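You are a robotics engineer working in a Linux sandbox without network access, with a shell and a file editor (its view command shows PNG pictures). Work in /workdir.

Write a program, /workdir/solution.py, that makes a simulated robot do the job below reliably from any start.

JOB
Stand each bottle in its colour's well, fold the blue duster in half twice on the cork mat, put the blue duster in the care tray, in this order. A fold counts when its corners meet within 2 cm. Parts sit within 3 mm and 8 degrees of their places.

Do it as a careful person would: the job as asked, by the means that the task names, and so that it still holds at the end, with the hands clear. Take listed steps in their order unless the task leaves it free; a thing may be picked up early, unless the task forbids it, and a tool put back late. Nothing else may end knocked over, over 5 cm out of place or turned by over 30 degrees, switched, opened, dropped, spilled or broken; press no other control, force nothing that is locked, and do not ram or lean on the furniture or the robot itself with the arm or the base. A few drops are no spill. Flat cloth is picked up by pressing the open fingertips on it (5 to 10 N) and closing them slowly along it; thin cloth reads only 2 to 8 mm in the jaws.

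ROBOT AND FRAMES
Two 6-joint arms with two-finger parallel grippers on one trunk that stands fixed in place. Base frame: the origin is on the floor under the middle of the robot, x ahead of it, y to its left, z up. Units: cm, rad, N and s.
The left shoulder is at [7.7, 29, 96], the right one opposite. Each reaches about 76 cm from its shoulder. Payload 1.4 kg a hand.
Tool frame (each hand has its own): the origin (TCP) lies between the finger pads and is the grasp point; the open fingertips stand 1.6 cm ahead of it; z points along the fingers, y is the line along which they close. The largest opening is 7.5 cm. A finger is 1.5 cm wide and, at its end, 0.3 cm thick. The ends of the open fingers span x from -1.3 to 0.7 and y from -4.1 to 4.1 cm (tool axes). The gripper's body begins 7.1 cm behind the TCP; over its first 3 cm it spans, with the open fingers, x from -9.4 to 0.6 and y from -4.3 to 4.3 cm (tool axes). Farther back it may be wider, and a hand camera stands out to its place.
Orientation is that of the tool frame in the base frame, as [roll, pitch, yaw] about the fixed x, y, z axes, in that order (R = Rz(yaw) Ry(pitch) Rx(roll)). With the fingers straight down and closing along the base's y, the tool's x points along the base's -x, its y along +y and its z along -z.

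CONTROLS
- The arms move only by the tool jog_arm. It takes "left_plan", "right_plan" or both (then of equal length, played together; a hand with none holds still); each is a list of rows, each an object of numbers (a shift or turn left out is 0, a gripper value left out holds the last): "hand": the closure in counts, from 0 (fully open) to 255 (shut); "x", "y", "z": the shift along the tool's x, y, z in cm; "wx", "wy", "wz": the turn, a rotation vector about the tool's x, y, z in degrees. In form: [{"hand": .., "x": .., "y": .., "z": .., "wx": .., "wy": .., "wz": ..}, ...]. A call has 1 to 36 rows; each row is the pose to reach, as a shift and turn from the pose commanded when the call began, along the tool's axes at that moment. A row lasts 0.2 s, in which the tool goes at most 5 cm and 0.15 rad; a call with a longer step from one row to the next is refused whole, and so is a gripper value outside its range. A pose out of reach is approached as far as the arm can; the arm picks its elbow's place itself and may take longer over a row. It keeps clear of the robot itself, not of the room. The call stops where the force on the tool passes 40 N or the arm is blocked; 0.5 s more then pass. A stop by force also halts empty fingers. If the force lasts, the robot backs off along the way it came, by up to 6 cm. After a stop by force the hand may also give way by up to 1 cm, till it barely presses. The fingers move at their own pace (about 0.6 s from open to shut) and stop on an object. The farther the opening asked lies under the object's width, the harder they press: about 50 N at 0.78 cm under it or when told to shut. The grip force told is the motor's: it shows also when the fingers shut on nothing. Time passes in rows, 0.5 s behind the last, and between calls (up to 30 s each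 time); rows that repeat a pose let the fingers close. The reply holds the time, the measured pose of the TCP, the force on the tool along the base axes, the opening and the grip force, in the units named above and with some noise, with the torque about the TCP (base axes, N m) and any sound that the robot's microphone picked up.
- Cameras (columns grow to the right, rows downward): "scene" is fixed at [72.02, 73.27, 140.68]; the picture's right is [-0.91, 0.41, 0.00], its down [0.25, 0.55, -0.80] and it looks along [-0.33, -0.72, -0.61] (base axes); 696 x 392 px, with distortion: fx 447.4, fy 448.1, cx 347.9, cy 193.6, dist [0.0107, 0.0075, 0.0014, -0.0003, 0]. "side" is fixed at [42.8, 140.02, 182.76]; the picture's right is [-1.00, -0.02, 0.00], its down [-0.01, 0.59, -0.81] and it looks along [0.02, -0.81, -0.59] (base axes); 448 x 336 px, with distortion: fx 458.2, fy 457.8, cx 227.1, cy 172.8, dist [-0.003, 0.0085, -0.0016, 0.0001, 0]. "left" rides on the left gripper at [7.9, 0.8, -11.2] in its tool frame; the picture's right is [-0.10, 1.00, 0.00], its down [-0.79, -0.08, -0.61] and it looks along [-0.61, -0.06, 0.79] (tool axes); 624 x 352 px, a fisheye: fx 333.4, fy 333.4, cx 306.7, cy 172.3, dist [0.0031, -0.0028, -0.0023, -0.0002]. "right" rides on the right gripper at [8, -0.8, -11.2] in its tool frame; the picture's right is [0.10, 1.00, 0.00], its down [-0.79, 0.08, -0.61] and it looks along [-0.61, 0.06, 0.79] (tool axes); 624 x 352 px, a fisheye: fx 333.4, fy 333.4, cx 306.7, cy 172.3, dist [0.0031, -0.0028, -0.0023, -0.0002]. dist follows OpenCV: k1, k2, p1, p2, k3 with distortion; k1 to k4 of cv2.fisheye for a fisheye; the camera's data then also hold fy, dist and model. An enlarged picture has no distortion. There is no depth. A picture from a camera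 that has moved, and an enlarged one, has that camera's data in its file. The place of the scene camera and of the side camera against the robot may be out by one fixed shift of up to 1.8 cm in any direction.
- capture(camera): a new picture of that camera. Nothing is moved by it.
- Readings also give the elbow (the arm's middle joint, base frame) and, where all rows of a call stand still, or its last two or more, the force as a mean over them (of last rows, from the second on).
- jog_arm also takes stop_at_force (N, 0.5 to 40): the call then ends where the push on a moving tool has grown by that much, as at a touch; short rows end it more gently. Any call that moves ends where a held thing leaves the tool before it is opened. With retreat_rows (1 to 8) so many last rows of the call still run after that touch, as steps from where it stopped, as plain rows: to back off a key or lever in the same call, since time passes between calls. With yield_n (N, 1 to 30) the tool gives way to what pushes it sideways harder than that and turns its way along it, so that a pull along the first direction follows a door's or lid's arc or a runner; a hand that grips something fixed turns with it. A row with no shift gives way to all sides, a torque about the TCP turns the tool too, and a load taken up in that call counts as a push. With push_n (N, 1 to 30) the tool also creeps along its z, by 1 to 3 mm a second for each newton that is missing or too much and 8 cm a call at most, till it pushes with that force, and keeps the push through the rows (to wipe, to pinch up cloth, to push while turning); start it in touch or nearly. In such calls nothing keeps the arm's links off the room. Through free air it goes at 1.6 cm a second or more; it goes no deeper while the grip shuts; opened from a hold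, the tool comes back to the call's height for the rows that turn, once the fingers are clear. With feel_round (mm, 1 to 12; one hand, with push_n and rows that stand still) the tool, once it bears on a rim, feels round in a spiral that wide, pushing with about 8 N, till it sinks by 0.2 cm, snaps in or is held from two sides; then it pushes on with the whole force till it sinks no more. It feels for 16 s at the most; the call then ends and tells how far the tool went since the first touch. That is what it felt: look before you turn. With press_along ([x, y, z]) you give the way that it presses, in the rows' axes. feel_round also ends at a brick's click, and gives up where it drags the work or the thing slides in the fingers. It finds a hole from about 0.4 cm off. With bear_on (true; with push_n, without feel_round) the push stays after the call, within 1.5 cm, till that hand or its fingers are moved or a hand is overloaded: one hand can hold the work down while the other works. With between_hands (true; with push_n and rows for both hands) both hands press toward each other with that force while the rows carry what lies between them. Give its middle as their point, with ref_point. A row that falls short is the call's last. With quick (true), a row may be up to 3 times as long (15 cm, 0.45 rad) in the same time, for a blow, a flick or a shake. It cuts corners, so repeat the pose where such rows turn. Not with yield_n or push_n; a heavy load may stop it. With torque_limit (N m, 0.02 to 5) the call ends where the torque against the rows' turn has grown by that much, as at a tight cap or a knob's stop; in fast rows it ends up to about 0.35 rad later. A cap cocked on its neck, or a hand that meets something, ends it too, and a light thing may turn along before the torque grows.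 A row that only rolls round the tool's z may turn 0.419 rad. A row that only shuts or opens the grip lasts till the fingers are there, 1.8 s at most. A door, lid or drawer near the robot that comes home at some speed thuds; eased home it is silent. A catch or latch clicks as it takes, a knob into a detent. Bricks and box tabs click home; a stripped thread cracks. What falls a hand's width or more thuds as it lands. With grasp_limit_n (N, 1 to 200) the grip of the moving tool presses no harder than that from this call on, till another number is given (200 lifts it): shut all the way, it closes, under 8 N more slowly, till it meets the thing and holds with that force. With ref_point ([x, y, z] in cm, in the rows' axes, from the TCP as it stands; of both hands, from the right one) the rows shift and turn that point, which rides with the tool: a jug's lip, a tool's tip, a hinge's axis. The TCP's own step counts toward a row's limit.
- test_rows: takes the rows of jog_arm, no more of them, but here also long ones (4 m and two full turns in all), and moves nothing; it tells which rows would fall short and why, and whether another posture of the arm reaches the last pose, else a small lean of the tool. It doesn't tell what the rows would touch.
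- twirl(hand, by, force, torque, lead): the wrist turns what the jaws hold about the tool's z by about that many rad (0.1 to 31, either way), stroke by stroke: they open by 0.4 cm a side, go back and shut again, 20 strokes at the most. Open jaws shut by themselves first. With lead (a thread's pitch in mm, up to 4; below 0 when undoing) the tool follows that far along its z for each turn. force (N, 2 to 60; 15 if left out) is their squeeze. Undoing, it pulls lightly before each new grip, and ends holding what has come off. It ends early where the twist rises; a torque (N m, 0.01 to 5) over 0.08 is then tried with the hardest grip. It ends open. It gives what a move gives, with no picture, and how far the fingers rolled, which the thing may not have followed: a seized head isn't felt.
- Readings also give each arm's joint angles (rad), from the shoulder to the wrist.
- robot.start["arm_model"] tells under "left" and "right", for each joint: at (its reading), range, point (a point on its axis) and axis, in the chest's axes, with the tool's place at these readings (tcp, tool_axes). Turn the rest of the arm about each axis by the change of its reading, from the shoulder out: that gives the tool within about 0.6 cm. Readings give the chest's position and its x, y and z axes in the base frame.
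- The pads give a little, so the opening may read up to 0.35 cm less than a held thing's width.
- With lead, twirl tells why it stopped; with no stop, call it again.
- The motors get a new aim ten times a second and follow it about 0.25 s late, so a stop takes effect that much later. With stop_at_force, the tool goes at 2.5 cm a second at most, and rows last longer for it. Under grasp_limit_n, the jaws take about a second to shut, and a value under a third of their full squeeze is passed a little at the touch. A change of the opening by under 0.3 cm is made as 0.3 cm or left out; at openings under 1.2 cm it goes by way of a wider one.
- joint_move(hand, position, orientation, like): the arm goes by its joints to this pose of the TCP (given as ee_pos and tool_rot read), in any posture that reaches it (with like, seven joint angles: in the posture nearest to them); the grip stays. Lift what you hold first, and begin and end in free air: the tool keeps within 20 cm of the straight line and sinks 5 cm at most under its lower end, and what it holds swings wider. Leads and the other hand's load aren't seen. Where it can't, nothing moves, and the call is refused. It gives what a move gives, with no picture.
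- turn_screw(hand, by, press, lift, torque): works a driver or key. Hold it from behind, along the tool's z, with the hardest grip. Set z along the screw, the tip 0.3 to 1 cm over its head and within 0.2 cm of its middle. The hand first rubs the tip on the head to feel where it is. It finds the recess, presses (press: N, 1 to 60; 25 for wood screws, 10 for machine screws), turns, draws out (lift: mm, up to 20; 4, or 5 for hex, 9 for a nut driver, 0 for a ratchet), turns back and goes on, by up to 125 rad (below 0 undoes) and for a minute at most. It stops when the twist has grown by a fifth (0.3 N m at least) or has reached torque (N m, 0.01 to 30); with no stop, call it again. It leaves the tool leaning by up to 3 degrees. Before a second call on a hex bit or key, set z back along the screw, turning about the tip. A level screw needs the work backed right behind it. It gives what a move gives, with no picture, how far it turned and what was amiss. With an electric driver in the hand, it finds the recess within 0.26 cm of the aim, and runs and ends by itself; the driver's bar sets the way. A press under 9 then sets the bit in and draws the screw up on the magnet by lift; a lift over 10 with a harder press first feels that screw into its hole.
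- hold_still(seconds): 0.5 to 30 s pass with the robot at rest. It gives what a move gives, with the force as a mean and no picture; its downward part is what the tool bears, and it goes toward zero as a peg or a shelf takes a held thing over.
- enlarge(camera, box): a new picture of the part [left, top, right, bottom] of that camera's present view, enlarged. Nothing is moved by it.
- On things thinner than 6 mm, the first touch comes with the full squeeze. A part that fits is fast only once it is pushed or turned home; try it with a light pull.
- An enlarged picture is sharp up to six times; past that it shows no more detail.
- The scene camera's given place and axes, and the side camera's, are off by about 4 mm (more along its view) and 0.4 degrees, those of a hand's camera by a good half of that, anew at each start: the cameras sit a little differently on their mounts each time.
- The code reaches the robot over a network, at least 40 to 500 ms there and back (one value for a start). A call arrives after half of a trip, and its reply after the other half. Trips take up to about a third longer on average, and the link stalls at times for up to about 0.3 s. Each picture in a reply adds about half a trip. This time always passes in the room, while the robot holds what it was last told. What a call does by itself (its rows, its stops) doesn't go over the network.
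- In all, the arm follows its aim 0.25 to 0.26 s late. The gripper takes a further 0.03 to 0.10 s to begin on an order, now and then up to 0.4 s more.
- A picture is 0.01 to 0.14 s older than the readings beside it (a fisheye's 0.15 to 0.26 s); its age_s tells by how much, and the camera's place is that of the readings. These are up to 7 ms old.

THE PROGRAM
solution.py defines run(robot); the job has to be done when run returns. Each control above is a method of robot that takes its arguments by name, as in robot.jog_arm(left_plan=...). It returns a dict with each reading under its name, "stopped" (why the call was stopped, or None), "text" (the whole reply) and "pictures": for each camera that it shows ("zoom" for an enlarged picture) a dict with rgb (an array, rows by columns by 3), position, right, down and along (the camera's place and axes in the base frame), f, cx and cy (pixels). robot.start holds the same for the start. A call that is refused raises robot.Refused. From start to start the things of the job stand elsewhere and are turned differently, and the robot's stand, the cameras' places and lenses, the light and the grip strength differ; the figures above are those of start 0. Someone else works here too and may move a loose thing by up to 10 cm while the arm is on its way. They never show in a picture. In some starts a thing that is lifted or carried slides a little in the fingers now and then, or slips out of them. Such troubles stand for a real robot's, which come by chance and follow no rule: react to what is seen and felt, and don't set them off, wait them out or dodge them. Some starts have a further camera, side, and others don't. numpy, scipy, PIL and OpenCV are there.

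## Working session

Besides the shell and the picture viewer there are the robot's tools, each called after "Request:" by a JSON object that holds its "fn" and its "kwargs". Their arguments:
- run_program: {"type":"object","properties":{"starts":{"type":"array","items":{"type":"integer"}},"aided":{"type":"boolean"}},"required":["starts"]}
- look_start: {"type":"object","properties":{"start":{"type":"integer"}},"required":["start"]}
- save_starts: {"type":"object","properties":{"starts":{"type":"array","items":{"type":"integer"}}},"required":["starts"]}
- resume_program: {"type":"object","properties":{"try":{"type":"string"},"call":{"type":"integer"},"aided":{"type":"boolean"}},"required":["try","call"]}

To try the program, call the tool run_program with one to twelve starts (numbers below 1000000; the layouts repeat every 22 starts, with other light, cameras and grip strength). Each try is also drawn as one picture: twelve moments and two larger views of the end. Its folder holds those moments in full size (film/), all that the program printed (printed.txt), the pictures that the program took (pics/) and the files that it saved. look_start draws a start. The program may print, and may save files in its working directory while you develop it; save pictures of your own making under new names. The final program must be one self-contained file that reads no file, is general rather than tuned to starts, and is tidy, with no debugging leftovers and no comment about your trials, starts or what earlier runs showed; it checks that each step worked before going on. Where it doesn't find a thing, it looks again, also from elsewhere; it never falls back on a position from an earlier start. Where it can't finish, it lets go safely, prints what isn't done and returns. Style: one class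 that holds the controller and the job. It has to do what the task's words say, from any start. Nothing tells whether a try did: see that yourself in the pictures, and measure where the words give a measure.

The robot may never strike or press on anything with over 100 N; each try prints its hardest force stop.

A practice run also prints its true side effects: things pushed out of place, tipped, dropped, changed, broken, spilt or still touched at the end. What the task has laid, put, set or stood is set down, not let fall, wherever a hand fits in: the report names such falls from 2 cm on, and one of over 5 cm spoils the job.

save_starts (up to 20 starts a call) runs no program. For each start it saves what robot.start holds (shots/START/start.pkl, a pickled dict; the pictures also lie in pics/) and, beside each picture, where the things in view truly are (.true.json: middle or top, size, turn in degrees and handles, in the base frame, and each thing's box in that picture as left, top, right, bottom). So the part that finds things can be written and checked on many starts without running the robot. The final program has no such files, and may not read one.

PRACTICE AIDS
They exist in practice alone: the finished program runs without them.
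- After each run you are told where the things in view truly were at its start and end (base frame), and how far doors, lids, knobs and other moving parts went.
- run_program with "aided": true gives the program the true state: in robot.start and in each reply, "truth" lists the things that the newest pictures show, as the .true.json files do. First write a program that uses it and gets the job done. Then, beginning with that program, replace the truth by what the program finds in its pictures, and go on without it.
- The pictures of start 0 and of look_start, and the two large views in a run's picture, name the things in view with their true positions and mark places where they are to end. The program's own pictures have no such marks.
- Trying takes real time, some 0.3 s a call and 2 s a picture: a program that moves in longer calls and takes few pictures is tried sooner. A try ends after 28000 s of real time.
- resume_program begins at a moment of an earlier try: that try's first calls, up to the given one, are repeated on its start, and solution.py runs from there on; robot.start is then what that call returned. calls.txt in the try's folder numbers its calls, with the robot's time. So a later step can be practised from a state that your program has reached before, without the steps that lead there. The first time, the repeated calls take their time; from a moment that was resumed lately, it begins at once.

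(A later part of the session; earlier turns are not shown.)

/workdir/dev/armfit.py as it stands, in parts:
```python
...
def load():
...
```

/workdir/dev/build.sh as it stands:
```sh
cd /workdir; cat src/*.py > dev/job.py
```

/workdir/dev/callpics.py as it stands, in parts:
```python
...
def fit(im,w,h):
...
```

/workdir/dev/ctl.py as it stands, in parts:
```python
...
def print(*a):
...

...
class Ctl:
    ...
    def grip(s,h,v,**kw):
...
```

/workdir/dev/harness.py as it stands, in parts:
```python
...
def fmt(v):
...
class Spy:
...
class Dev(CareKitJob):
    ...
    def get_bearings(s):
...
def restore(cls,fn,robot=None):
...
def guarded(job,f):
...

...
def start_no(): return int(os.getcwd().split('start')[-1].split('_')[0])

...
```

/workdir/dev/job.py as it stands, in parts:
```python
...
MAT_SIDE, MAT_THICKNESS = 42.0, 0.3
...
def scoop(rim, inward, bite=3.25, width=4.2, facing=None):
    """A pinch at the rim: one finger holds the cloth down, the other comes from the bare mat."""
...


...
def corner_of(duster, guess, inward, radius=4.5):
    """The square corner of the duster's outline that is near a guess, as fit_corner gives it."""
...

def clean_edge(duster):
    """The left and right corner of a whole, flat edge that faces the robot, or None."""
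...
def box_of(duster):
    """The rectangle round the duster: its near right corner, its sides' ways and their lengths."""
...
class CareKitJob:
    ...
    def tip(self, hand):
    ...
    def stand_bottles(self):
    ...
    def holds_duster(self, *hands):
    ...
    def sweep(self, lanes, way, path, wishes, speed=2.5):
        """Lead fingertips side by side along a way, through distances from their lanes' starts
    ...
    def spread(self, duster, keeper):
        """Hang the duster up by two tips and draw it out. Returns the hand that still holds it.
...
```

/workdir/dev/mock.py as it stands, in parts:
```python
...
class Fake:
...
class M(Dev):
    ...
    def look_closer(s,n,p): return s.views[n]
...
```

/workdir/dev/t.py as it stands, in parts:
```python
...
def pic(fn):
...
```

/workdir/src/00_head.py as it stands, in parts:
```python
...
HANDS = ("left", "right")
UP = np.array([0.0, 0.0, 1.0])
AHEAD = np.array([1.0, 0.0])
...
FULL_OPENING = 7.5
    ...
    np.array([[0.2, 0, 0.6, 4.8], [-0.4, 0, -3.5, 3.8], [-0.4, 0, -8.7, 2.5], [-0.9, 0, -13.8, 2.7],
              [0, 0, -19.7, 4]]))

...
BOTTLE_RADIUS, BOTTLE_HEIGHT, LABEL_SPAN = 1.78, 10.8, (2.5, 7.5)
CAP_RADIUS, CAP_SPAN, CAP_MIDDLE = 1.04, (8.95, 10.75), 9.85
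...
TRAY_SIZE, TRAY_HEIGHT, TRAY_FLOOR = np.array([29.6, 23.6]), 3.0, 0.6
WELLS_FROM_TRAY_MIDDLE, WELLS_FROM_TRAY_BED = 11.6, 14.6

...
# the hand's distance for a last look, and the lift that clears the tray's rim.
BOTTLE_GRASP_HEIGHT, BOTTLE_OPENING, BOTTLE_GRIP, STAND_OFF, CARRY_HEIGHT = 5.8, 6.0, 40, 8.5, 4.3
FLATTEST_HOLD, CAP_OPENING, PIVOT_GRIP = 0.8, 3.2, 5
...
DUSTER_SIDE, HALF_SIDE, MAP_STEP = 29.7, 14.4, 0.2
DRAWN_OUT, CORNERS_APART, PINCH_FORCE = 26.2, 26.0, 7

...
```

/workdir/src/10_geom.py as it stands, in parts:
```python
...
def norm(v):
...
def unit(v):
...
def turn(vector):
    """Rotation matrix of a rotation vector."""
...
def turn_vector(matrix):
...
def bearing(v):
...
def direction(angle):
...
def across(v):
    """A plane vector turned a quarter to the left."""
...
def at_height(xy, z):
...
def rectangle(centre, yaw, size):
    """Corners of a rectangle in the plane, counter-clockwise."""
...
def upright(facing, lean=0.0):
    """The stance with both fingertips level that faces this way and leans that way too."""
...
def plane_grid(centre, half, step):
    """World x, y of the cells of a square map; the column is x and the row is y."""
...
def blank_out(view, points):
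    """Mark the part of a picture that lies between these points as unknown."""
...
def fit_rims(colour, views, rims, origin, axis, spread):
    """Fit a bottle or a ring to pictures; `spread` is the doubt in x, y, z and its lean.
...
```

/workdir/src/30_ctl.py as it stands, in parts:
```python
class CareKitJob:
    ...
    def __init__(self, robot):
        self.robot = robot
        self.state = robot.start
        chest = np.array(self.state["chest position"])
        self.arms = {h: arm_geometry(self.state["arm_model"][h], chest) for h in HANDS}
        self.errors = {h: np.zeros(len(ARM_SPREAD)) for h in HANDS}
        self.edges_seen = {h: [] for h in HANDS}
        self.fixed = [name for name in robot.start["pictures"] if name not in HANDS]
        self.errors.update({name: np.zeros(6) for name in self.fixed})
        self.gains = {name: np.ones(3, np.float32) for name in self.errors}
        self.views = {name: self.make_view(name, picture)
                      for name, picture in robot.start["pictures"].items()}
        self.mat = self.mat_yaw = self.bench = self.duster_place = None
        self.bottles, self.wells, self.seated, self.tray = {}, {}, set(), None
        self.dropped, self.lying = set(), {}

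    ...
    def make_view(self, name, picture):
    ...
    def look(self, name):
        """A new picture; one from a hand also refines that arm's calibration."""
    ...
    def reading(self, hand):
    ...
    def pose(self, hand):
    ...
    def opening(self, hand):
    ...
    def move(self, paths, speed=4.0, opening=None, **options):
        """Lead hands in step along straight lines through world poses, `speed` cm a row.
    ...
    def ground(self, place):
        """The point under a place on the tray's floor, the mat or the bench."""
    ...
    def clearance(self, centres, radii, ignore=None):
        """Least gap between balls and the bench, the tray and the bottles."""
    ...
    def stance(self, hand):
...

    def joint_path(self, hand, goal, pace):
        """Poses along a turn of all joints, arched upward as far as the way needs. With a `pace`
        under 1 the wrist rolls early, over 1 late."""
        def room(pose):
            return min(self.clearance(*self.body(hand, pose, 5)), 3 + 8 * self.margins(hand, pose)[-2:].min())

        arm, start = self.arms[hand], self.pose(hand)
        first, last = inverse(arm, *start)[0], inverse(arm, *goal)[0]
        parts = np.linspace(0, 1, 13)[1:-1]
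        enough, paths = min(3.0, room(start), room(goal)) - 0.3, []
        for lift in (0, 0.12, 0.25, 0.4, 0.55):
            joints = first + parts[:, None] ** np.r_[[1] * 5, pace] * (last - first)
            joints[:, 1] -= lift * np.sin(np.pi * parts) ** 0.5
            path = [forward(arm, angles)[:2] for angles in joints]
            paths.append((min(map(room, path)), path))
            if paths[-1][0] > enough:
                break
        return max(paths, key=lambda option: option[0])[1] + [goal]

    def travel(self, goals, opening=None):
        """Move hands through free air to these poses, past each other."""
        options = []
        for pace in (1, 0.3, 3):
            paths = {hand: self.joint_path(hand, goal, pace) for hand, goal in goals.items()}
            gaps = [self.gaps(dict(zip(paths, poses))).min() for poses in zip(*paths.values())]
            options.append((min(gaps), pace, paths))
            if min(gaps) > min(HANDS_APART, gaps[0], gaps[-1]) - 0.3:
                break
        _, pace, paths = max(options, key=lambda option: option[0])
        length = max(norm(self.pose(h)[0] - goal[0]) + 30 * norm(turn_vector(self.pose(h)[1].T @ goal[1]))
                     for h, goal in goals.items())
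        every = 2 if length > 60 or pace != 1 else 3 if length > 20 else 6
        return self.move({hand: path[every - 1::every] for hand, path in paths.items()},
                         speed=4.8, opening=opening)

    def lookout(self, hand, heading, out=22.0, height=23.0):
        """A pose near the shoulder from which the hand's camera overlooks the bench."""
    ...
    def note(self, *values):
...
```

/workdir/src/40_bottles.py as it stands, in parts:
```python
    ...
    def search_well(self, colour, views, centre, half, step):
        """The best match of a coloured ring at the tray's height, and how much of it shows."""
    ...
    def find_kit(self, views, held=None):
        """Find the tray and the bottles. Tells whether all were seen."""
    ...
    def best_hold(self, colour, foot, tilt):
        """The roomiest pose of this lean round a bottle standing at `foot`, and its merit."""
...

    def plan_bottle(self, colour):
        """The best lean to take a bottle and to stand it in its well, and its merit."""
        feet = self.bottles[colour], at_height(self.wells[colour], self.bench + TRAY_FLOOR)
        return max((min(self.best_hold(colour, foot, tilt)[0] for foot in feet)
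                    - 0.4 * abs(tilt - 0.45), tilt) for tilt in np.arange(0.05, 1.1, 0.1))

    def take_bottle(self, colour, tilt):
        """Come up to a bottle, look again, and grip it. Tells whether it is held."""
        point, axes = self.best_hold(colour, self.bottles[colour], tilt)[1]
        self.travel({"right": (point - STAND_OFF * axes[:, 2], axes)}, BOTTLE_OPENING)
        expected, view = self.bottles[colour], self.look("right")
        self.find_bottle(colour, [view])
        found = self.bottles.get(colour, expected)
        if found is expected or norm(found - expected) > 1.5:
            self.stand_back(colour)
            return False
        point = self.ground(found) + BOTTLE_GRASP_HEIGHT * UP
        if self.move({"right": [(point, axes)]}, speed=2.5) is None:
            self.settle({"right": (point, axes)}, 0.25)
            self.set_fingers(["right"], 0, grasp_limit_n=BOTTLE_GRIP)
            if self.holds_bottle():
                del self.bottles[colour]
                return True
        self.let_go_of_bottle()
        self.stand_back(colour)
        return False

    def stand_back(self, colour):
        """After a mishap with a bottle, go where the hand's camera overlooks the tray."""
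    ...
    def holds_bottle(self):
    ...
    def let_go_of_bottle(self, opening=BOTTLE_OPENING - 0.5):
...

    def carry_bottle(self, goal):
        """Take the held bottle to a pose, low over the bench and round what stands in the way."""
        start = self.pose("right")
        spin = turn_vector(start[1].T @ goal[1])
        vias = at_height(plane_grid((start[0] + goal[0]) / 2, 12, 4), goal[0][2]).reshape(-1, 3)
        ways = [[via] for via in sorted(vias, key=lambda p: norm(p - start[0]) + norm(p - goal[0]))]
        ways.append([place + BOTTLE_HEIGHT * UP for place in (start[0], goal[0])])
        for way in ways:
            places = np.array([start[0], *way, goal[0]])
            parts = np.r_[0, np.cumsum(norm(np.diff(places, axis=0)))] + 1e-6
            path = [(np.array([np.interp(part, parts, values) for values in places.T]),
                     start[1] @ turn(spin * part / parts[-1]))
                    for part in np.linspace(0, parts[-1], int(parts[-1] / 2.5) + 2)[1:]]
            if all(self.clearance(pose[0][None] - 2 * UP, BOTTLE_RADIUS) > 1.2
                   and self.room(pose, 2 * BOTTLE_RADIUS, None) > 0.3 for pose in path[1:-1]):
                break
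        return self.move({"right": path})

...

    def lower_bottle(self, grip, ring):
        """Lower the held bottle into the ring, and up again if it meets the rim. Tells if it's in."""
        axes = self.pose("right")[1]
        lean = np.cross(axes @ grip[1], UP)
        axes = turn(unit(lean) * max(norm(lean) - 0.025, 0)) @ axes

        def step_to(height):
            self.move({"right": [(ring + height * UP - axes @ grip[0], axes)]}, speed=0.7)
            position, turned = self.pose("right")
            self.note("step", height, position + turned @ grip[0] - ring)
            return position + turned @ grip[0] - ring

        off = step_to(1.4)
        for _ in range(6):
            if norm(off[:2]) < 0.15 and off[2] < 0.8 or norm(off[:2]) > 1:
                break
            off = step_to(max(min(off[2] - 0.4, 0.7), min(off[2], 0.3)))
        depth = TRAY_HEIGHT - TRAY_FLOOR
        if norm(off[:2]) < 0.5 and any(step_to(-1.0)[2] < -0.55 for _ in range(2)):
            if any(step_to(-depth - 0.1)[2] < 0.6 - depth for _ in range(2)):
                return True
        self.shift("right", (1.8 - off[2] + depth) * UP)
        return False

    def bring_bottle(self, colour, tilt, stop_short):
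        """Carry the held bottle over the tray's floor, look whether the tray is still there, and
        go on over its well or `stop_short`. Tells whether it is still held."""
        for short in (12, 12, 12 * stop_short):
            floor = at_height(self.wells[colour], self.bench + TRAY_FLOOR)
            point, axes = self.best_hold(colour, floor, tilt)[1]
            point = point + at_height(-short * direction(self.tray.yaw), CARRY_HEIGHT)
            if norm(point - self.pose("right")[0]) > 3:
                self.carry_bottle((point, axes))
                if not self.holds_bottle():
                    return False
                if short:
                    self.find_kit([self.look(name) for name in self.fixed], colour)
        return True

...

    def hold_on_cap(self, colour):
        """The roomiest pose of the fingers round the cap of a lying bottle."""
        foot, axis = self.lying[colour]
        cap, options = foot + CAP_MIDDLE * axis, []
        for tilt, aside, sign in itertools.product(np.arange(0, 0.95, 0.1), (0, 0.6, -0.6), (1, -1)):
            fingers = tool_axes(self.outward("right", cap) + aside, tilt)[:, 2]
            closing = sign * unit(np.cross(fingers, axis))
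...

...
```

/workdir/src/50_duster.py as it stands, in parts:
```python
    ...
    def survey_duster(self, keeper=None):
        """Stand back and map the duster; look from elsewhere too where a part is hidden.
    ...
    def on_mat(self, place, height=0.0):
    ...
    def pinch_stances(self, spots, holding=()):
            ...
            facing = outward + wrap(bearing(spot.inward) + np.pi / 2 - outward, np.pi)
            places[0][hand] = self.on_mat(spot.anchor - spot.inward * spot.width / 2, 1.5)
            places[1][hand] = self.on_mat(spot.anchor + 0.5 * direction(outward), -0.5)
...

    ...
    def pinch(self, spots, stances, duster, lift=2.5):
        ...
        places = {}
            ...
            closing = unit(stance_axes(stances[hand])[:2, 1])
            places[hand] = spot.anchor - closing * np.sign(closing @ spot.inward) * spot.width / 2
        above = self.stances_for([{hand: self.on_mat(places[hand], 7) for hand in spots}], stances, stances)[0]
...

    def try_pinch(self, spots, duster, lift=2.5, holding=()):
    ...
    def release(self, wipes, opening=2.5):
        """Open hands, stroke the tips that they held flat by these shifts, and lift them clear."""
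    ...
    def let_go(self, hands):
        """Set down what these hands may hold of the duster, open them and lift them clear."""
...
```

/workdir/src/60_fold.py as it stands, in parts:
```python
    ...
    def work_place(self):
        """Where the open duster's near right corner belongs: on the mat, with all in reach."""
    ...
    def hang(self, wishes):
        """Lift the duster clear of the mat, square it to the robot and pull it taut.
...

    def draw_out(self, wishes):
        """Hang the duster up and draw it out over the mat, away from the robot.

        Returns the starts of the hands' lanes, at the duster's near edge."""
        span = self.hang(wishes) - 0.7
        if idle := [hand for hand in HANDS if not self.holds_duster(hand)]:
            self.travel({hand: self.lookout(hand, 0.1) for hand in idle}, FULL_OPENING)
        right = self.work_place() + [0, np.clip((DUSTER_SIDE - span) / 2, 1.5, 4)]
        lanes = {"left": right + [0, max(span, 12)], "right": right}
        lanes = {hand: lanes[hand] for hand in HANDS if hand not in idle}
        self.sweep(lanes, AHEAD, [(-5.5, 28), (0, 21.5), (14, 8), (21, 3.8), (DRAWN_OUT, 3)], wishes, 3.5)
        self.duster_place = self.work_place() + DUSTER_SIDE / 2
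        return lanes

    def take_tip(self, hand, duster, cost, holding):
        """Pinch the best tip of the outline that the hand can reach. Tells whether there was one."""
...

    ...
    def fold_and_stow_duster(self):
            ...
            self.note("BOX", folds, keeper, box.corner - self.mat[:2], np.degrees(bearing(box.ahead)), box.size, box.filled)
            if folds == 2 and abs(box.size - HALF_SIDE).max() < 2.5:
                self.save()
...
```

```bash
cd /workdir; cp -r src /tmp/src_053; python - <<'E'
import re
def sub(f,a,b,n=1):
    s=open(f).read(); assert s.count(a)>=1,(f,a); open(f,'w').write(s.replace(a,b) if n==0 else s.replace(a,b,n))
def cut(f,a,b,new):
    s=open(f).read(); i=s.index(a); k=s.index(b,i); open(f,'w').write(s[:i]+new+s[k:])
B='src/40_bottles.py'
cut(B,'    def plan_bottle','    def take_bottle','''    def plan_bottle(self, colour):
        """The best lean to take a bottle and to stand it in its well, and its merit."""
        feet = self.bottles[colour], at_height(self.wells[colour], self.bench + TRAY_FLOOR)
        steepest = FLATTEST_HOLD if self.past_rim(feet[0]) > 0 else 1.1
        return max((min(self.best_hold(colour, foot, tilt)[0] for foot in feet) - 0.4 * abs(tilt - 0.45)
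                    - 0.5 * (tilt > FLATTEST_HOLD), tilt) for tilt in np.arange(0.05, steepest, 0.1))

''')
sub(B,'''                del self.bottles[colour]
                return True''','''                del self.bottles[colour]
                up = self.pose("right")[1][2]
                self.grip = -BOTTLE_GRASP_HEIGHT * up, up
                return True''')
cut(B,'    def carry_bottle','    def lower_bottle','''    def past_rim(self, place):
        """How far a place is inside the tray's bed (above 0) or outside the tray (below 0)."""
        axes = turn(UP * self.tray.yaw)[:2, :2]
        inside = BED_SIDE / 2 - abs((place[:2] - self.tray.bed) @ axes).max()
        return max(inside, 0) - norm(np.maximum(abs((place[:2] - self.tray.middle) @ axes) - TRAY_SIZE / 2, 0))

    def watch_bottle(self, colour):
        """Note how the held bottle sits in the fingers, as its foot and its axis in tool axes."""
        view, (position, axes), fits = self.look("right"), self.pose("right"), []
        for slide in (0, 1.5, 3.0, 4.5):
            fits.append(fit_rims(colour, [view], bottle_rim,
                                 position + axes @ (self.grip[0] - slide * self.grip[1]),
                                 axes @ self.grip[1], [0.5, 0.5, 0.7, 0.06]))
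            if fits[-1][2] > 0.7:
                break
        foot, axis, share = max(fits, key=lambda fit: fit[2])
        self.grip = (foot - position) @ axes, axis @ axes
        self.note("held", self.grip[0], axis, [fit[2] for fit in fits], self.slide())

    def slide(self):
        """How far the held bottle has slid down in the fingers."""
        return -self.grip[0] @ self.grip[1] - BOTTLE_GRASP_HEIGHT

    def bottle_path(self, goal):
        """Poses that take the held bottle to this one, round what stands in the way."""
        position, axes = self.pose("right")
        start, spin = at_height(position, goal[0][2]), turn_vector(axes.T @ goal[1])
        vias = at_height(plane_grid((start + goal[0]) / 2, 12, 4), start[2]).reshape(-1, 3)
        ways = [[via] for via in sorted(vias, key=lambda p: norm(p - start) + norm(p - goal[0]))]
        for way in ways + [[place + BOTTLE_HEIGHT * UP for place in (start, goal[0])]]:
            places = np.array([start, *way, goal[0]])
            parts = np.r_[0, np.cumsum(norm(np.diff(places, axis=0)))] + 1e-6
            path = [(np.array([np.interp(part, parts, values) for values in places.T]),
                     axes @ turn(spin * part / parts[-1]))
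                    for part in np.linspace(0, parts[-1], int(parts[-1] / 2.1) + 2)]
            if all(self.clearance(pose[0][None] - 2 * UP, BOTTLE_RADIUS) > 1.2
                   and self.room(pose, 2 * BOTTLE_RADIUS, None) > 0.3 for pose in path[2:-1]):
                break
        return path

    def carry_bottle(self, colour, goal):
        """Take the held bottle to a pose, low over the bench. Wherever it could catch on the tray,
        go in short legs and look before each whether it has slid. Tells whether it is still held."""
        path = self.bottle_path(goal)
        risky = [abs(self.past_rim(position)) < BOTTLE_RADIUS + 1 for position, _ in path]
        stops = [0]
        for k in range(1, len(path)):
            if risky[k] and (len(stops) == 1 or k - stops[-1] > 1):
                stops.append(k)
        for first, last in zip(stops, stops[1:] + [len(path)]):
            before = self.slide()
            if first:
                self.watch_bottle(colour)
            leg = path[first - (first > 0 and self.slide() > before + 0.5):last]
            self.move({"right": [(position + self.slide() * UP, axes) for position, axes in leg]})
            if not self.holds_bottle():
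                return False
        return True

    def sight_well(self, colour):
        """The middle of the well's ring in the last picture of the held bottle, or None."""
        view, (position, axes) = self.views["right"], self.pose("right")
        girth = at_height(direction(np.arange(0, 2 * np.pi, 0.4)).T, 0) * (BOTTLE_RADIUS + 0.12)
        blank_out(view, np.array([position + axes @ (self.grip[0] + z * self.grip[1]) + girth
                                  for z in (0, CAP_SPAN[0])]))
        ring = self.search_well(colour, [view], self.wells[colour], 2.0, 0.1)[0]
        ring, _, share = fit_rims(colour, [view], ring_rim, ring, UP, [0.6, 0.6, 0.4, 1e-3])
        self.note("ring", ring, ring - self.wells[colour], share)
        return ring if share > 0.15 else None

''')
sub(B,'def lower_bottle(self, grip, ring):','def lower_bottle(self, ring):')
sub(B,'''        axes = self.pose("right")[1]
        lean = np.cross(axes @ grip[1], UP)''','''        axes, grip = self.pose("right")[1], self.grip
        lean = np.cross(axes @ grip[1], UP)''')
cut(B,'    def bring_bottle','    def hold_on_cap','''    def bring_bottle(self, colour, tilt, short):
        """Carry the held bottle to a place this far short of its well, and look at it there.

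        Tells whether it is still held."""
        floor = at_height(self.wells[colour], self.bench + TRAY_FLOOR)
        point, axes = self.best_hold(colour, floor, tilt)[1]
        point = point + at_height(-short * direction(self.tray.yaw), CARRY_HEIGHT)
        if not self.carry_bottle(colour, (point, axes)):
            return False
        self.watch_bottle(colour)
        return True

    def seat_bottle(self, colour, tilt):
        """Carry the held bottle over the tray's floor, look whether the tray is still there, put
        the bottle in its well and let go. Where that fails, the bottle has slid, or the hand lies
        too flat to see the well, stand it on the tray's floor to be taken anew."""
        for attempt in range(4):
            if not self.bring_bottle(colour, tilt, 12):
                break
            if tilt > FLATTEST_HOLD or self.slide() > 1.5 or attempt == 3:
                self.set_bottle_down()
                break
            self.find_kit([self.look(name) for name in self.fixed], colour)
            if not self.bring_bottle(colour, tilt, 0):
                break
            ring = self.sight_well(colour)
            if self.slide() <= 1.5 and ring is not None and self.lower_bottle(ring):
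                self.let_go_of_bottle()
                foot, axis, share = fit_rims(colour, [self.look("right")], bottle_rim,
                                             self.ground(ring), UP, [0.5, 0.5, 0.7, 0.01])
                self.note("seated", foot - self.ground(ring), axis, share)
                if share > 0.3 and norm(foot - self.ground(ring)) < 1.2:
                    self.seated.add(colour)
                    self.dropped.discard(colour)
                return
            if not self.holds_bottle():
                break
        self.let_go_of_bottle()
        self.stand_back(colour)

    def set_bottle_down(self):
        (position, axes), (foot, axis) = self.pose("right"), self.grip
        floor = self.ground(position + axes @ foot)
        axes = turn(np.cross(axes @ axis, UP)) @ axes
        for height in (1.2, -0.2):
            self.move({"right": [(floor + height * UP - axes @ foot, axes)]}, speed=1.0)

''')
H='src/00_head.py'
sub(H,'[0, 0, -19.7, 4]]))','[0, 0, -19.7, 4], [0, 2.2, -24, 5], [0, -2.2, -24, 5]]))')
sub(H,'WELLS_FROM_TRAY_MIDDLE, WELLS_FROM_TRAY_BED = 11.6, 14.6','BED_SIDE, WELLS_FROM_TRAY_MIDDLE, WELLS_FROM_TRAY_BED = 22.0, 11.6, 14.6')
sub(H,'5.8, 6.0, 40, 8.5, 4.3','5.8, 6.0, 40, 8.5, 4.0')
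C='src/30_ctl.py'
sub(C,'self.dropped, self.lying = set(), {}','self.dropped, self.lying, self.grip = set(), {}, None')
sub(C,'''    def joint_path(self, hand, goal, pace):
        """Poses along a turn of all joints, arched upward as far as the way needs. With a `pace`
        under 1 the wrist rolls early, over 1 late."""''','''    def joint_path(self, hand, goal, paces):
        """Poses along a turn of all joints, arched upward as far as the way needs. With `paces`
        under 1 the arm swings and the wrist rolls early, over 1 late."""''')
sub(C,'np.r_[[1] * 5, pace]','np.r_[paces[0], [1] * 4, paces[1]]')
sub(C,'''        for pace in (1, 0.3, 3):
            paths = {hand: self.joint_path(hand, goal, pace) for hand, goal in goals.items()}''','''        for paces in itertools.product((1, 3, 0.4), (1, 0.3, 3)):
            paths = {hand: self.joint_path(hand, goal, paces) for hand, goal in goals.items()}''')
sub(C,'options.append((min(gaps), pace, paths))','options.append((min(gaps), paces, paths))')
sub(C,'_, pace, paths = max','_, paces, paths = max')
sub(C,'or pace != 1 else','or paces != (1, 1) else')
F='src/60_fold.py'
cut(F,'    def draw_out','    def take_tip','''    def draw_out(self, wishes):
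        """Hang the duster up and draw it out over the mat, away from the robot, as far as what
        hangs under the hands is long. Returns the starts of the hands' lanes."""
        span = self.hang(wishes) - 0.7
        if idle := [hand for hand in HANDS if not self.holds_duster(hand)]:
            self.travel({hand: self.lookout(hand, 0.1) for hand in idle}, FULL_OPENING)
        right = self.work_place() + [0, 9 if idle else np.clip((DUSTER_SIDE - span) / 2, -2, 5)]
        lanes = {"left": right + [0, 6 if idle else max(span, 18)], "right": right}
        lanes = {hand: lanes[hand] for hand in HANDS if hand not in idle}
        path = DRAW_BY_CORNER if idle else DRAW_BY_DIAGONAL if span > DUSTER_SIDE else DRAW_BY_EDGE
        self.sweep(lanes, AHEAD, path, wishes, 3.5)
        self.duster_place = self.work_place() + DUSTER_SIDE / 2
        return lanes

''')
sub(H,'DRAWN_OUT, CORNERS_APART, PINCH_FORCE = 26.2, 26.0, 7','''CORNERS_APART, PINCH_FORCE = 26.0, 7

# Ways of the fingertips that draw the hanging duster out: distances ahead and heights.
DRAW_BY_EDGE = (-6, 27), (2, 21.5), (14, 10), (21, 4.5), (25, 3)
DRAW_BY_DIAGONAL = (-5, 21), (3, 16), (12, 7), (18, 3)
DRAW_BY_CORNER = (-3, 35), (6, 30), (18, 19), (25, 10)''')
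sub(F,'(DRAWN_OUT, 3)','DRAW_BY_EDGE[-1]')
sub(F,'''            if folds == 2 and''','''            if keeper and duster.area > 0.7 * DUSTER_SIDE ** 2 and not clean_edge(duster):
                keeper = None
            elif folds == 2 and''')
E
sh dev/build.sh; cat dev/callpics.py; cat > /tmp/w.py <<'E'
import sys; sys.path.insert(0,'/workdir/dev')
from harness import *
from t import pic,glob
import json
for run in ('053_start19','053_start6','018_start15','053_start1','053_start16'):
    d='/workdir/runs/'+run; calls=pickle.load(open(d+'/calls.pkl','rb'))
    j=restore(Dev,'/workdir/runs/053_start1/ck117.pkl'); j.note=lambda *v:None
    for h in HANDS: j.errors[h]=j.errors[h]*0
    fs=sorted(glob.glob(d+'/pics/*_right.png'),key=lambda f:int(os.path.basename(f).split('_')[0]))[1:]; k=0; cnt=0
    for n,(name,a,rep) in enumerate(calls):
        if 'right_ee_pos' in rep: j.state=rep
        if name=='capture' and a['camera']=='right':
            f=fs[k]; k+=1
            if abs(j.state['right_gripper_width']-3.48)<.15 and cnt<4:
                pos=j.reading('right')[0]; t=min([t for t in rep['truth'] if 'bottle' in t['name']],key=lambda t:norm(np.array(t['centre'])-pos))
                col={'c':'red','f':'yellow','p':'green'}[t['name'][0]]; j.gains['right']=np.ones(3,np.float32)
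                j.views['right']=j.make_view('right',pic(f)); j.views['right'].rgb=j.views['right'].rgb.astype(np.float32); j.look=lambda n:j.views['right']
                up=j.pose('right')[1][2]; j.grip=-5.8*up,up; out=[]; j.note=lambda *v:out.extend(v); t0=time.time(); j.watch_bottle(col); cnt+=1
                print(run,n,col,'true slide %.1f tilt %d'%(pos[2]-t['centre'][2]-.4,t['tilt']),fmt(out[2:]),'%.2fs'%(time.time()-t0))
E
python /tmp/w.py
```

```text
from t import *
import re
def call_pics(run):
    d=glob.glob(f'/workdir/runs/{run}')[0]
    calls=pickle.load(open(d+'/calls.pkl','rb'))
    fs=[f for f in sorted(glob.glob(d+'/pics/*.png'),key=lambda f:int(os.path.basename(f).split('_')[0])) if not os.path.basename(f).startswith('000')]
    ns=[i for i,c in enumerate(calls) if c[0] in('capture','enlarge')]
    log=open(d+'/log.txt').read(); first=int(re.search(r'#(\d+)',log).group(1))-1
    return {n+first:f for n,f in zip(ns,fs[len(fs)-len(ns):])},log
def before(run,tag):
    m,log=call_pics(run); out=[]; last=None
    for l in log.split('\n'):
        k=re.match(r'\s+#(\d+) (capture|enlarge)',l)
        if k: last=int(k.group(1))
        elif l.startswith(tag) and last in m: out.append((last,m[last],l))
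    return out
def fit(im,w,h):
    s=min(w/im.shape[1],h/im.shape[0]); im=cv2.resize(im,None,fx=s,fy=s,interpolation=cv2.INTER_AREA); o=np.zeros((h,w,3),np.uint8); o[:im.shape[0],:im.shape[1]]=im; return o
if __name__=='__main__':
    cols=int(sys.argv[3]); w=1600//cols; h=int(w*float(sys.argv[4]) if len(sys.argv)>4 else w)
    sheet([label(fit(np.clip(pic(f)['rgb']*1.3,0,255).astype(np.uint8),w,h),f"s{r.split('start')[1]} {n}") for r in sys.argv[1].split(',') for n,f,l in before(r,sys.argv[2])],cols=cols,w=w)
053_start19 18 red true slide -0.3 tilt 0 ([ 0.02 -0.03  1.  ], (0.86), -0.35) 0.03s
053_start19 42 green true slide 2.8 tilt 1 ([ 0.04 -0.04  1.  ], (0.48, 0.45, 0.88), 3.10) 0.09s
053_start19 49 green true slide 2.8 tilt 4 ([0.06 0.03 1.  ], (0.43, 0.40, 0.81), 3.12) 0.10s
053_start19 59 green true slide 2.8 tilt 7 ([ 0.25 -0.    0.97], (0.45, 0.34, 0.42, 0.44), -0.41) 0.13s
053_start6 21 red true slide 2.7 tilt 10 ([ 0.16 -0.02  0.99], (0.43, 0.48, 0.72), 2.52) 0.10s
053_start6 28 red true slide 2.3 tilt 39 ([ 0.51 -0.16  0.85], (0.41, 0.31, 0.37, 0.37), -0.10) 0.14s
053_start6 40 red true slide 0.1 tilt 96 ([0.05 0.2  0.98], (0.16, 0.19, 0.26, 0.13), 3.13) 0.13s
053_start6 44 red true slide 0.1 tilt 94 ([0.07 0.16 0.98], (0.20, 0.29, 0.23, 0.13), 1.32) 0.12s
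018_start15 20 red true slide 0.2 tilt 1 ([-0.02  0.01  1.  ], (0.95), -0.15) 0.04s
018_start15 44 green true slide 3.6 tilt 3 ([ 0.02 -0.02  1.  ], (0.47, 0.48, 0.91), 3.28) 0.10s
018_start15 51 green true slide 3.8 tilt 14 ([0.22 0.02 0.98], (0.41, 0.45, 0.49, 0.72), 3.44) 0.13s
018_start15 61 green true slide 3.5 tilt 29 ([ 0.19 -0.1   0.98], (0.48, 0.50, 0.52, 0.31), 4.19) 0.13s
053_start1 19 green true slide 0.0 tilt 1 ([-0.02 -0.05  1.  ], (0.81), -0.31) 0.03s
053_start1 41 red true slide 0.3 tilt 0 ([-0.08 -0.02  1.  ], (0.87), -0.17) 0.03s
053_start1 64 yellow true slide 0.3 tilt 0 ([-0.05 -0.05  1.  ], (0.81), -0.07) 0.03s
053_start16 19 yellow true slide 1.1 tilt 0 ([-0.09 -0.08  0.99], (0.92), -0.52) 0.04s
053_start16 38 red true slide 1.9 tilt 1 ([-0.01 -0.06  1.  ], (0.83), 0.08) 0.04s
053_start16 52 red true slide 1.6 tilt 2 ([-0.01 -0.08  1.  ], (0.84), -0.30) 0.04s
053_start16 67 red true slide 1.5 tilt 2 ([-0.01 -0.07  1.  ], (0.86), -0.36) 0.03s
```

```bash
cd /workdir; python - <<'E'
def sub(f,a,b,n=1):
    s=open(f).read(); assert s.count(a)>=1,(f,a); open(f,'w').write(s.replace(a,b) if n==0 else s.replace(a,b,n))
D='src/50_duster.py'
sub(D,'spot.anchor - spot.inward * spot.width / 2, 1.5','spot.anchor - spot.inward * spot.slide * spot.width / 2, 1.5')
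sub(D,'np.sign(closing @ spot.inward) * spot.width / 2','np.sign(closing @ spot.inward) * spot.slide * spot.width / 2')
E
sh dev/build.sh
cat > dev/e1.py <<'E'
import sys; sys.path.insert(0,'/workdir/dev')
from harness import *
VAR={ # grip, d, z, lean outward, opening, wipe
 'A1':('A',2.4,1.0,0,4.5,0),'A2':('A',3.3,2.8,0,2.5,4),'A3':('A',2.8,2.5,0.6,4.5,0),'A4':('A',3.3,3.0,0,5.5,0),'A5':('A',3.3,3.2,-0.5,2.5,4.5),
 'B1':('B',2.0,1.0,0,5.0,0),'B2':('B',2.5,2.2,0,4.0,0)}
class X(Dev):
    def trial(s,duster,corners,name):
        grip,d,z,lean,op,wipe=VAR[name]; sides=dict(zip(HANDS,(1,-1))); s.note('TRIAL',name); rec=dict(name=name,mat=s.mat.copy()); s.recs.append(rec)
        def snap(tag,hands=None):
            if hands is not None: s.look_at_duster(hands); rec[tag+'_map']=s.last_map
            else: s.look_closer('scene',at_height(rectangle(s.mat,0,MAT_SIDE),s.mat[2]))
            rec[tag]=dict(k=s.corners(hands is None),tips=np.array([s.tip(h) for h in HANDS]),w=[s.opening(h) for h in HANDS],n=s.robot.n,st=[s.stance(h) for h in HANDS])
            pickle.dump(s.recs,open('recs.pkl','wb')); return rec[tag]['k']
        rec['before']=dict(k=s.corners(False),seen=[corners[h].place for h in HANDS],wrong=[corners[h].wrong for h in HANDS])
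        if grip=='A': spots={h:scoop(c.place,c.inward,facing=bearing(c.inward)+sides[h]*np.pi/2) for h,c in corners.items()}; face=1.05,np.pi/4
        else:
            spots={h:SimpleNamespace(anchor=c.place+2.7*c.inward,inward=across(c.inward),width=5.5,facing=bearing(c.inward),slide=0.) for h,c in corners.items()}; face=-0.3,-0.6
        if not s.try_pinch(spots,duster): return None
        wishes={h:upright(side*face[0]) for h,side in sides.items()}
        span=s.hang(wishes)-0.7
        if not 22<span<29: s.draw_out(wishes); return None
        more=np.clip(37.5-s.work_place()[0],0,3)
        right=s.work_place()+[more,(DUSTER_SIDE-span)/2]; lanes={'left':right+[0,span],'right':right}
        s.sweep(lanes,AHEAD,DRAW_BY_EDGE,wishes,3.5); s.duster_place=s.work_place()+DUSTER_SIDE/2
        k=snap('drawn',())
        if not s.holds_duster(*HANDS): return None
        top=[norm(k-s.tip(h)).argmin() for h in HANDS]; low=sorted(set(range(4))-set(top),key=lambda i:-k[i,1]); rec['top'],rec['low']=top,low
        if len(low)!=2: return None
        edge=k[low[0],:2]-k[low[1],:2]
        if norm(edge)<26: return None
        along=unit(edge); ahead=-across(along); middle=k[low[1],:2]+edge/2
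        lanes={h:middle+side*along*span/2 for h,side in sides.items()}; rec['frame']=middle,ahead,along
        out={h:unit(side*along-ahead) for h,side in sides.items()}
        final={h:np.r_[lean*out[h],bearing(ahead)+side*face[1]] for h,side in sides.items()}
        s.sweep(lanes,ahead,[(18.5,9),(13,13),(7,9.5),(d-1.5,4.5)],{h:upright(final[h][2]) for h in HANDS})
        snap('hover',HANDS)
        s.sweep(lanes,ahead,[(d-4.3,max(z,2.2))]+([(d-4.5,z)] if z<2 else []),final,1.5)
        snap('placed',HANDS)
        s.release({h:wipe*out[h] for h in HANDS},op)
        s.duster_place=middle+ahead*6
        duster=s.survey_duster(); k=s.corners(False); rec['done']=dict(k=k,n=s.robot.n); rec['done_map']=s.last_map
        pickle.dump(s.recs,open('recs.pkl','wb'))
        corners={h:corner_of(duster,k[i,:2]+0.5*out[h],-out[h],3.5) for h,i in zip(HANDS,top)}
        s.note('RESULT',name,'top edge',norm(k[top[0]]-k[top[1]]),*[((k[a]-k[b])[:2]@np.c_[ahead,along]).round(1) for a,b in zip(top,low)],[c.wrong for c in corners.values()])
        return (duster,corners) if max(c.wrong for c in corners.values())<0.3 else None
    def experiment(s,st,until):
        keeper=None; s.recs=[]; names=list(VAR); n=st*3; ready=None
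        while s.robot.t<until:
            if not ready:
                if not keeper: s.let_go(HANDS)
                duster=s.survey_duster(keeper); box=box_of(duster)
                s.note("BOX",0,keeper,box.corner-s.mat[:2],np.degrees(bearing(box.ahead)),box.size,box.filled)
                if corners:=clean_edge(duster): s.let_go(HANDS); keeper=None; ready=duster,corners
                elif keeper and duster.area>0.7*DUSTER_SIDE**2: keeper=None
                else: keeper=s.spread(duster,keeper)
            if ready: n+=1; ready=s.trial(*ready,names[n%len(names)])
def run(robot):
    j=X(Spy(robot)); st=start_no()
    def f():
        j.get_bearings()
        try: j.stand_bottles()
        except Unfinished as e: j.note('BOTTLES',str(e))
        j.experiment(st,720)
    guarded(j,f)
E
cp dev/e1.py solution.py
cat > /tmp/m.py <<'E'
import sys; sys.path.insert(0,'/workdir/dev')
from mock import *
import e1
class MX(M,e1.X):
    def corners(s,say=True):
        w=s.work_place(); return np.array([s.tip('left'),s.tip('right'),s.on_mat(w+[4,0]),s.on_mat(w+[4,29.4])])
    def look_at_duster(s,hands): s.last_map=''; s.script=[((0,0),(18,29.3))]; return M.look_at_duster(s,hands)
for mat in ((53,22.5),(43,12.5),(58,7.5)):
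  j=restore(MX,'/workdir/runs/053_start1/ck117.pkl'); j.robot=Fake(j.state); j.recs=[]
  d=np.array(mat)-j.mat[:2]; j.mat[:2]+=d; j.tray.bed+=d; j.tray.middle+=d; j.duster_place=j.mat[:2].copy()
  for b in j.bottles.values(): b[:2]+=d
  for name in ('A3','A5','B1'):
    print(mat,name); w=j.work_place(); du=j.survey_duster()
    c={'left':SimpleNamespace(place=w+[0,29.4],inward=unit([1,-1]),wrong=0),'right':SimpleNamespace(place=w,inward=unit([1,1]),wrong=0)}
    j.trial(du,c,name); r=j.recs[-1]; print('   ',[np.degrees(r[t]['st']).round().tolist() for t in('drawn','placed') if t in r])
E
cd /tmp; python m.py 2>&1 | cut -c1-200
```

```text
(53, 22.5) A3
       stances {left: [ 0.  0. 45.], right: [  0.   0. -45.]} 0.00 45.00 -45.00
    [[[15.0, 1.0, 62.0], [25.0, 12.0, -65.0]], [[-14.0, 14.0, 45.0], [-11.0, -11.0, -45.0]]]
(53, 22.5) A5
       stances {left: [ 0.  0. 45.], right: [  0.   0. -45.]} 0.00 45.00 -45.00
    [[[15.0, 1.0, 62.0], [25.0, 12.0, -65.0]], [[20.0, -20.0, 45.0], [20.0, 20.0, -45.0]]]
(53, 22.5) B1
       stances {left: [  1.  -1. -45.], right: [ 1.  1. 45.]} 0.01 -45.00 45.00
    [[[20.0, -1.0, -18.0], [33.0, 19.0, 16.0]], [[-0.0, -0.0, -34.0], [-0.0, -0.0, 34.0]]]
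(43, 12.5) A3
       stances {left: [ 0.  0. 45.], right: [  0.   0. -45.]} 0.00 45.00 -45.00
    [[[16.0, -2.0, 63.0], [18.0, 6.0, -64.0]], [[-18.0, 18.0, 45.0], [-18.0, -18.0, -45.0]]]
(43, 12.5) A5
       stances {left: [ 0.  0. 45.], right: [  0.   0. -45.]} 0.00 45.00 -45.00
    [[[16.0, -2.0, 63.0], [18.0, 6.0, -64.0]], [[20.0, -20.0, 45.0], [20.0, 20.0, -45.0]]]
(43, 12.5) B1
       stances {left: [  1.  -1. -45.], right: [ 2.  2. 45.]} 0.01 -45.00 45.00
    [[[22.0, -4.0, -18.0], [26.0, 10.0, 17.0]], [[-0.0, 0.0, -34.0], [-0.0, -0.0, 34.0]]]
(58, 7.5) A3
       stances {left: [ 0.  0. 45.], right: [  0.   0. -45.]} 0.00 45.00 -45.00
    [[[20.0, -4.0, 64.0], [18.0, 4.0, -63.0]], [[-15.0, 19.0, 46.0], [-16.0, -19.0, -46.0]]]
(58, 7.5) A5
       stances {left: [ 0.  0. 45.], right: [  0.   0. -45.]} 0.00 45.00 -45.00
    [[[20.0, -4.0, 64.0], [18.0, 4.0, -63.0]], [[20.0, -20.0, 45.0], [20.0, 20.0, -45.0]]]
(58, 7.5) B1
       stances {left: [  1.  -1. -45.], right: [ 1.  1. 45.]} 0.01 -45.00 45.00
    [[[27.0, -7.0, -17.0], [26.0, 8.0, 17.0]], [[-0.0, 0.0, -34.0], [-0.0, -0.0, 34.0]]]
```

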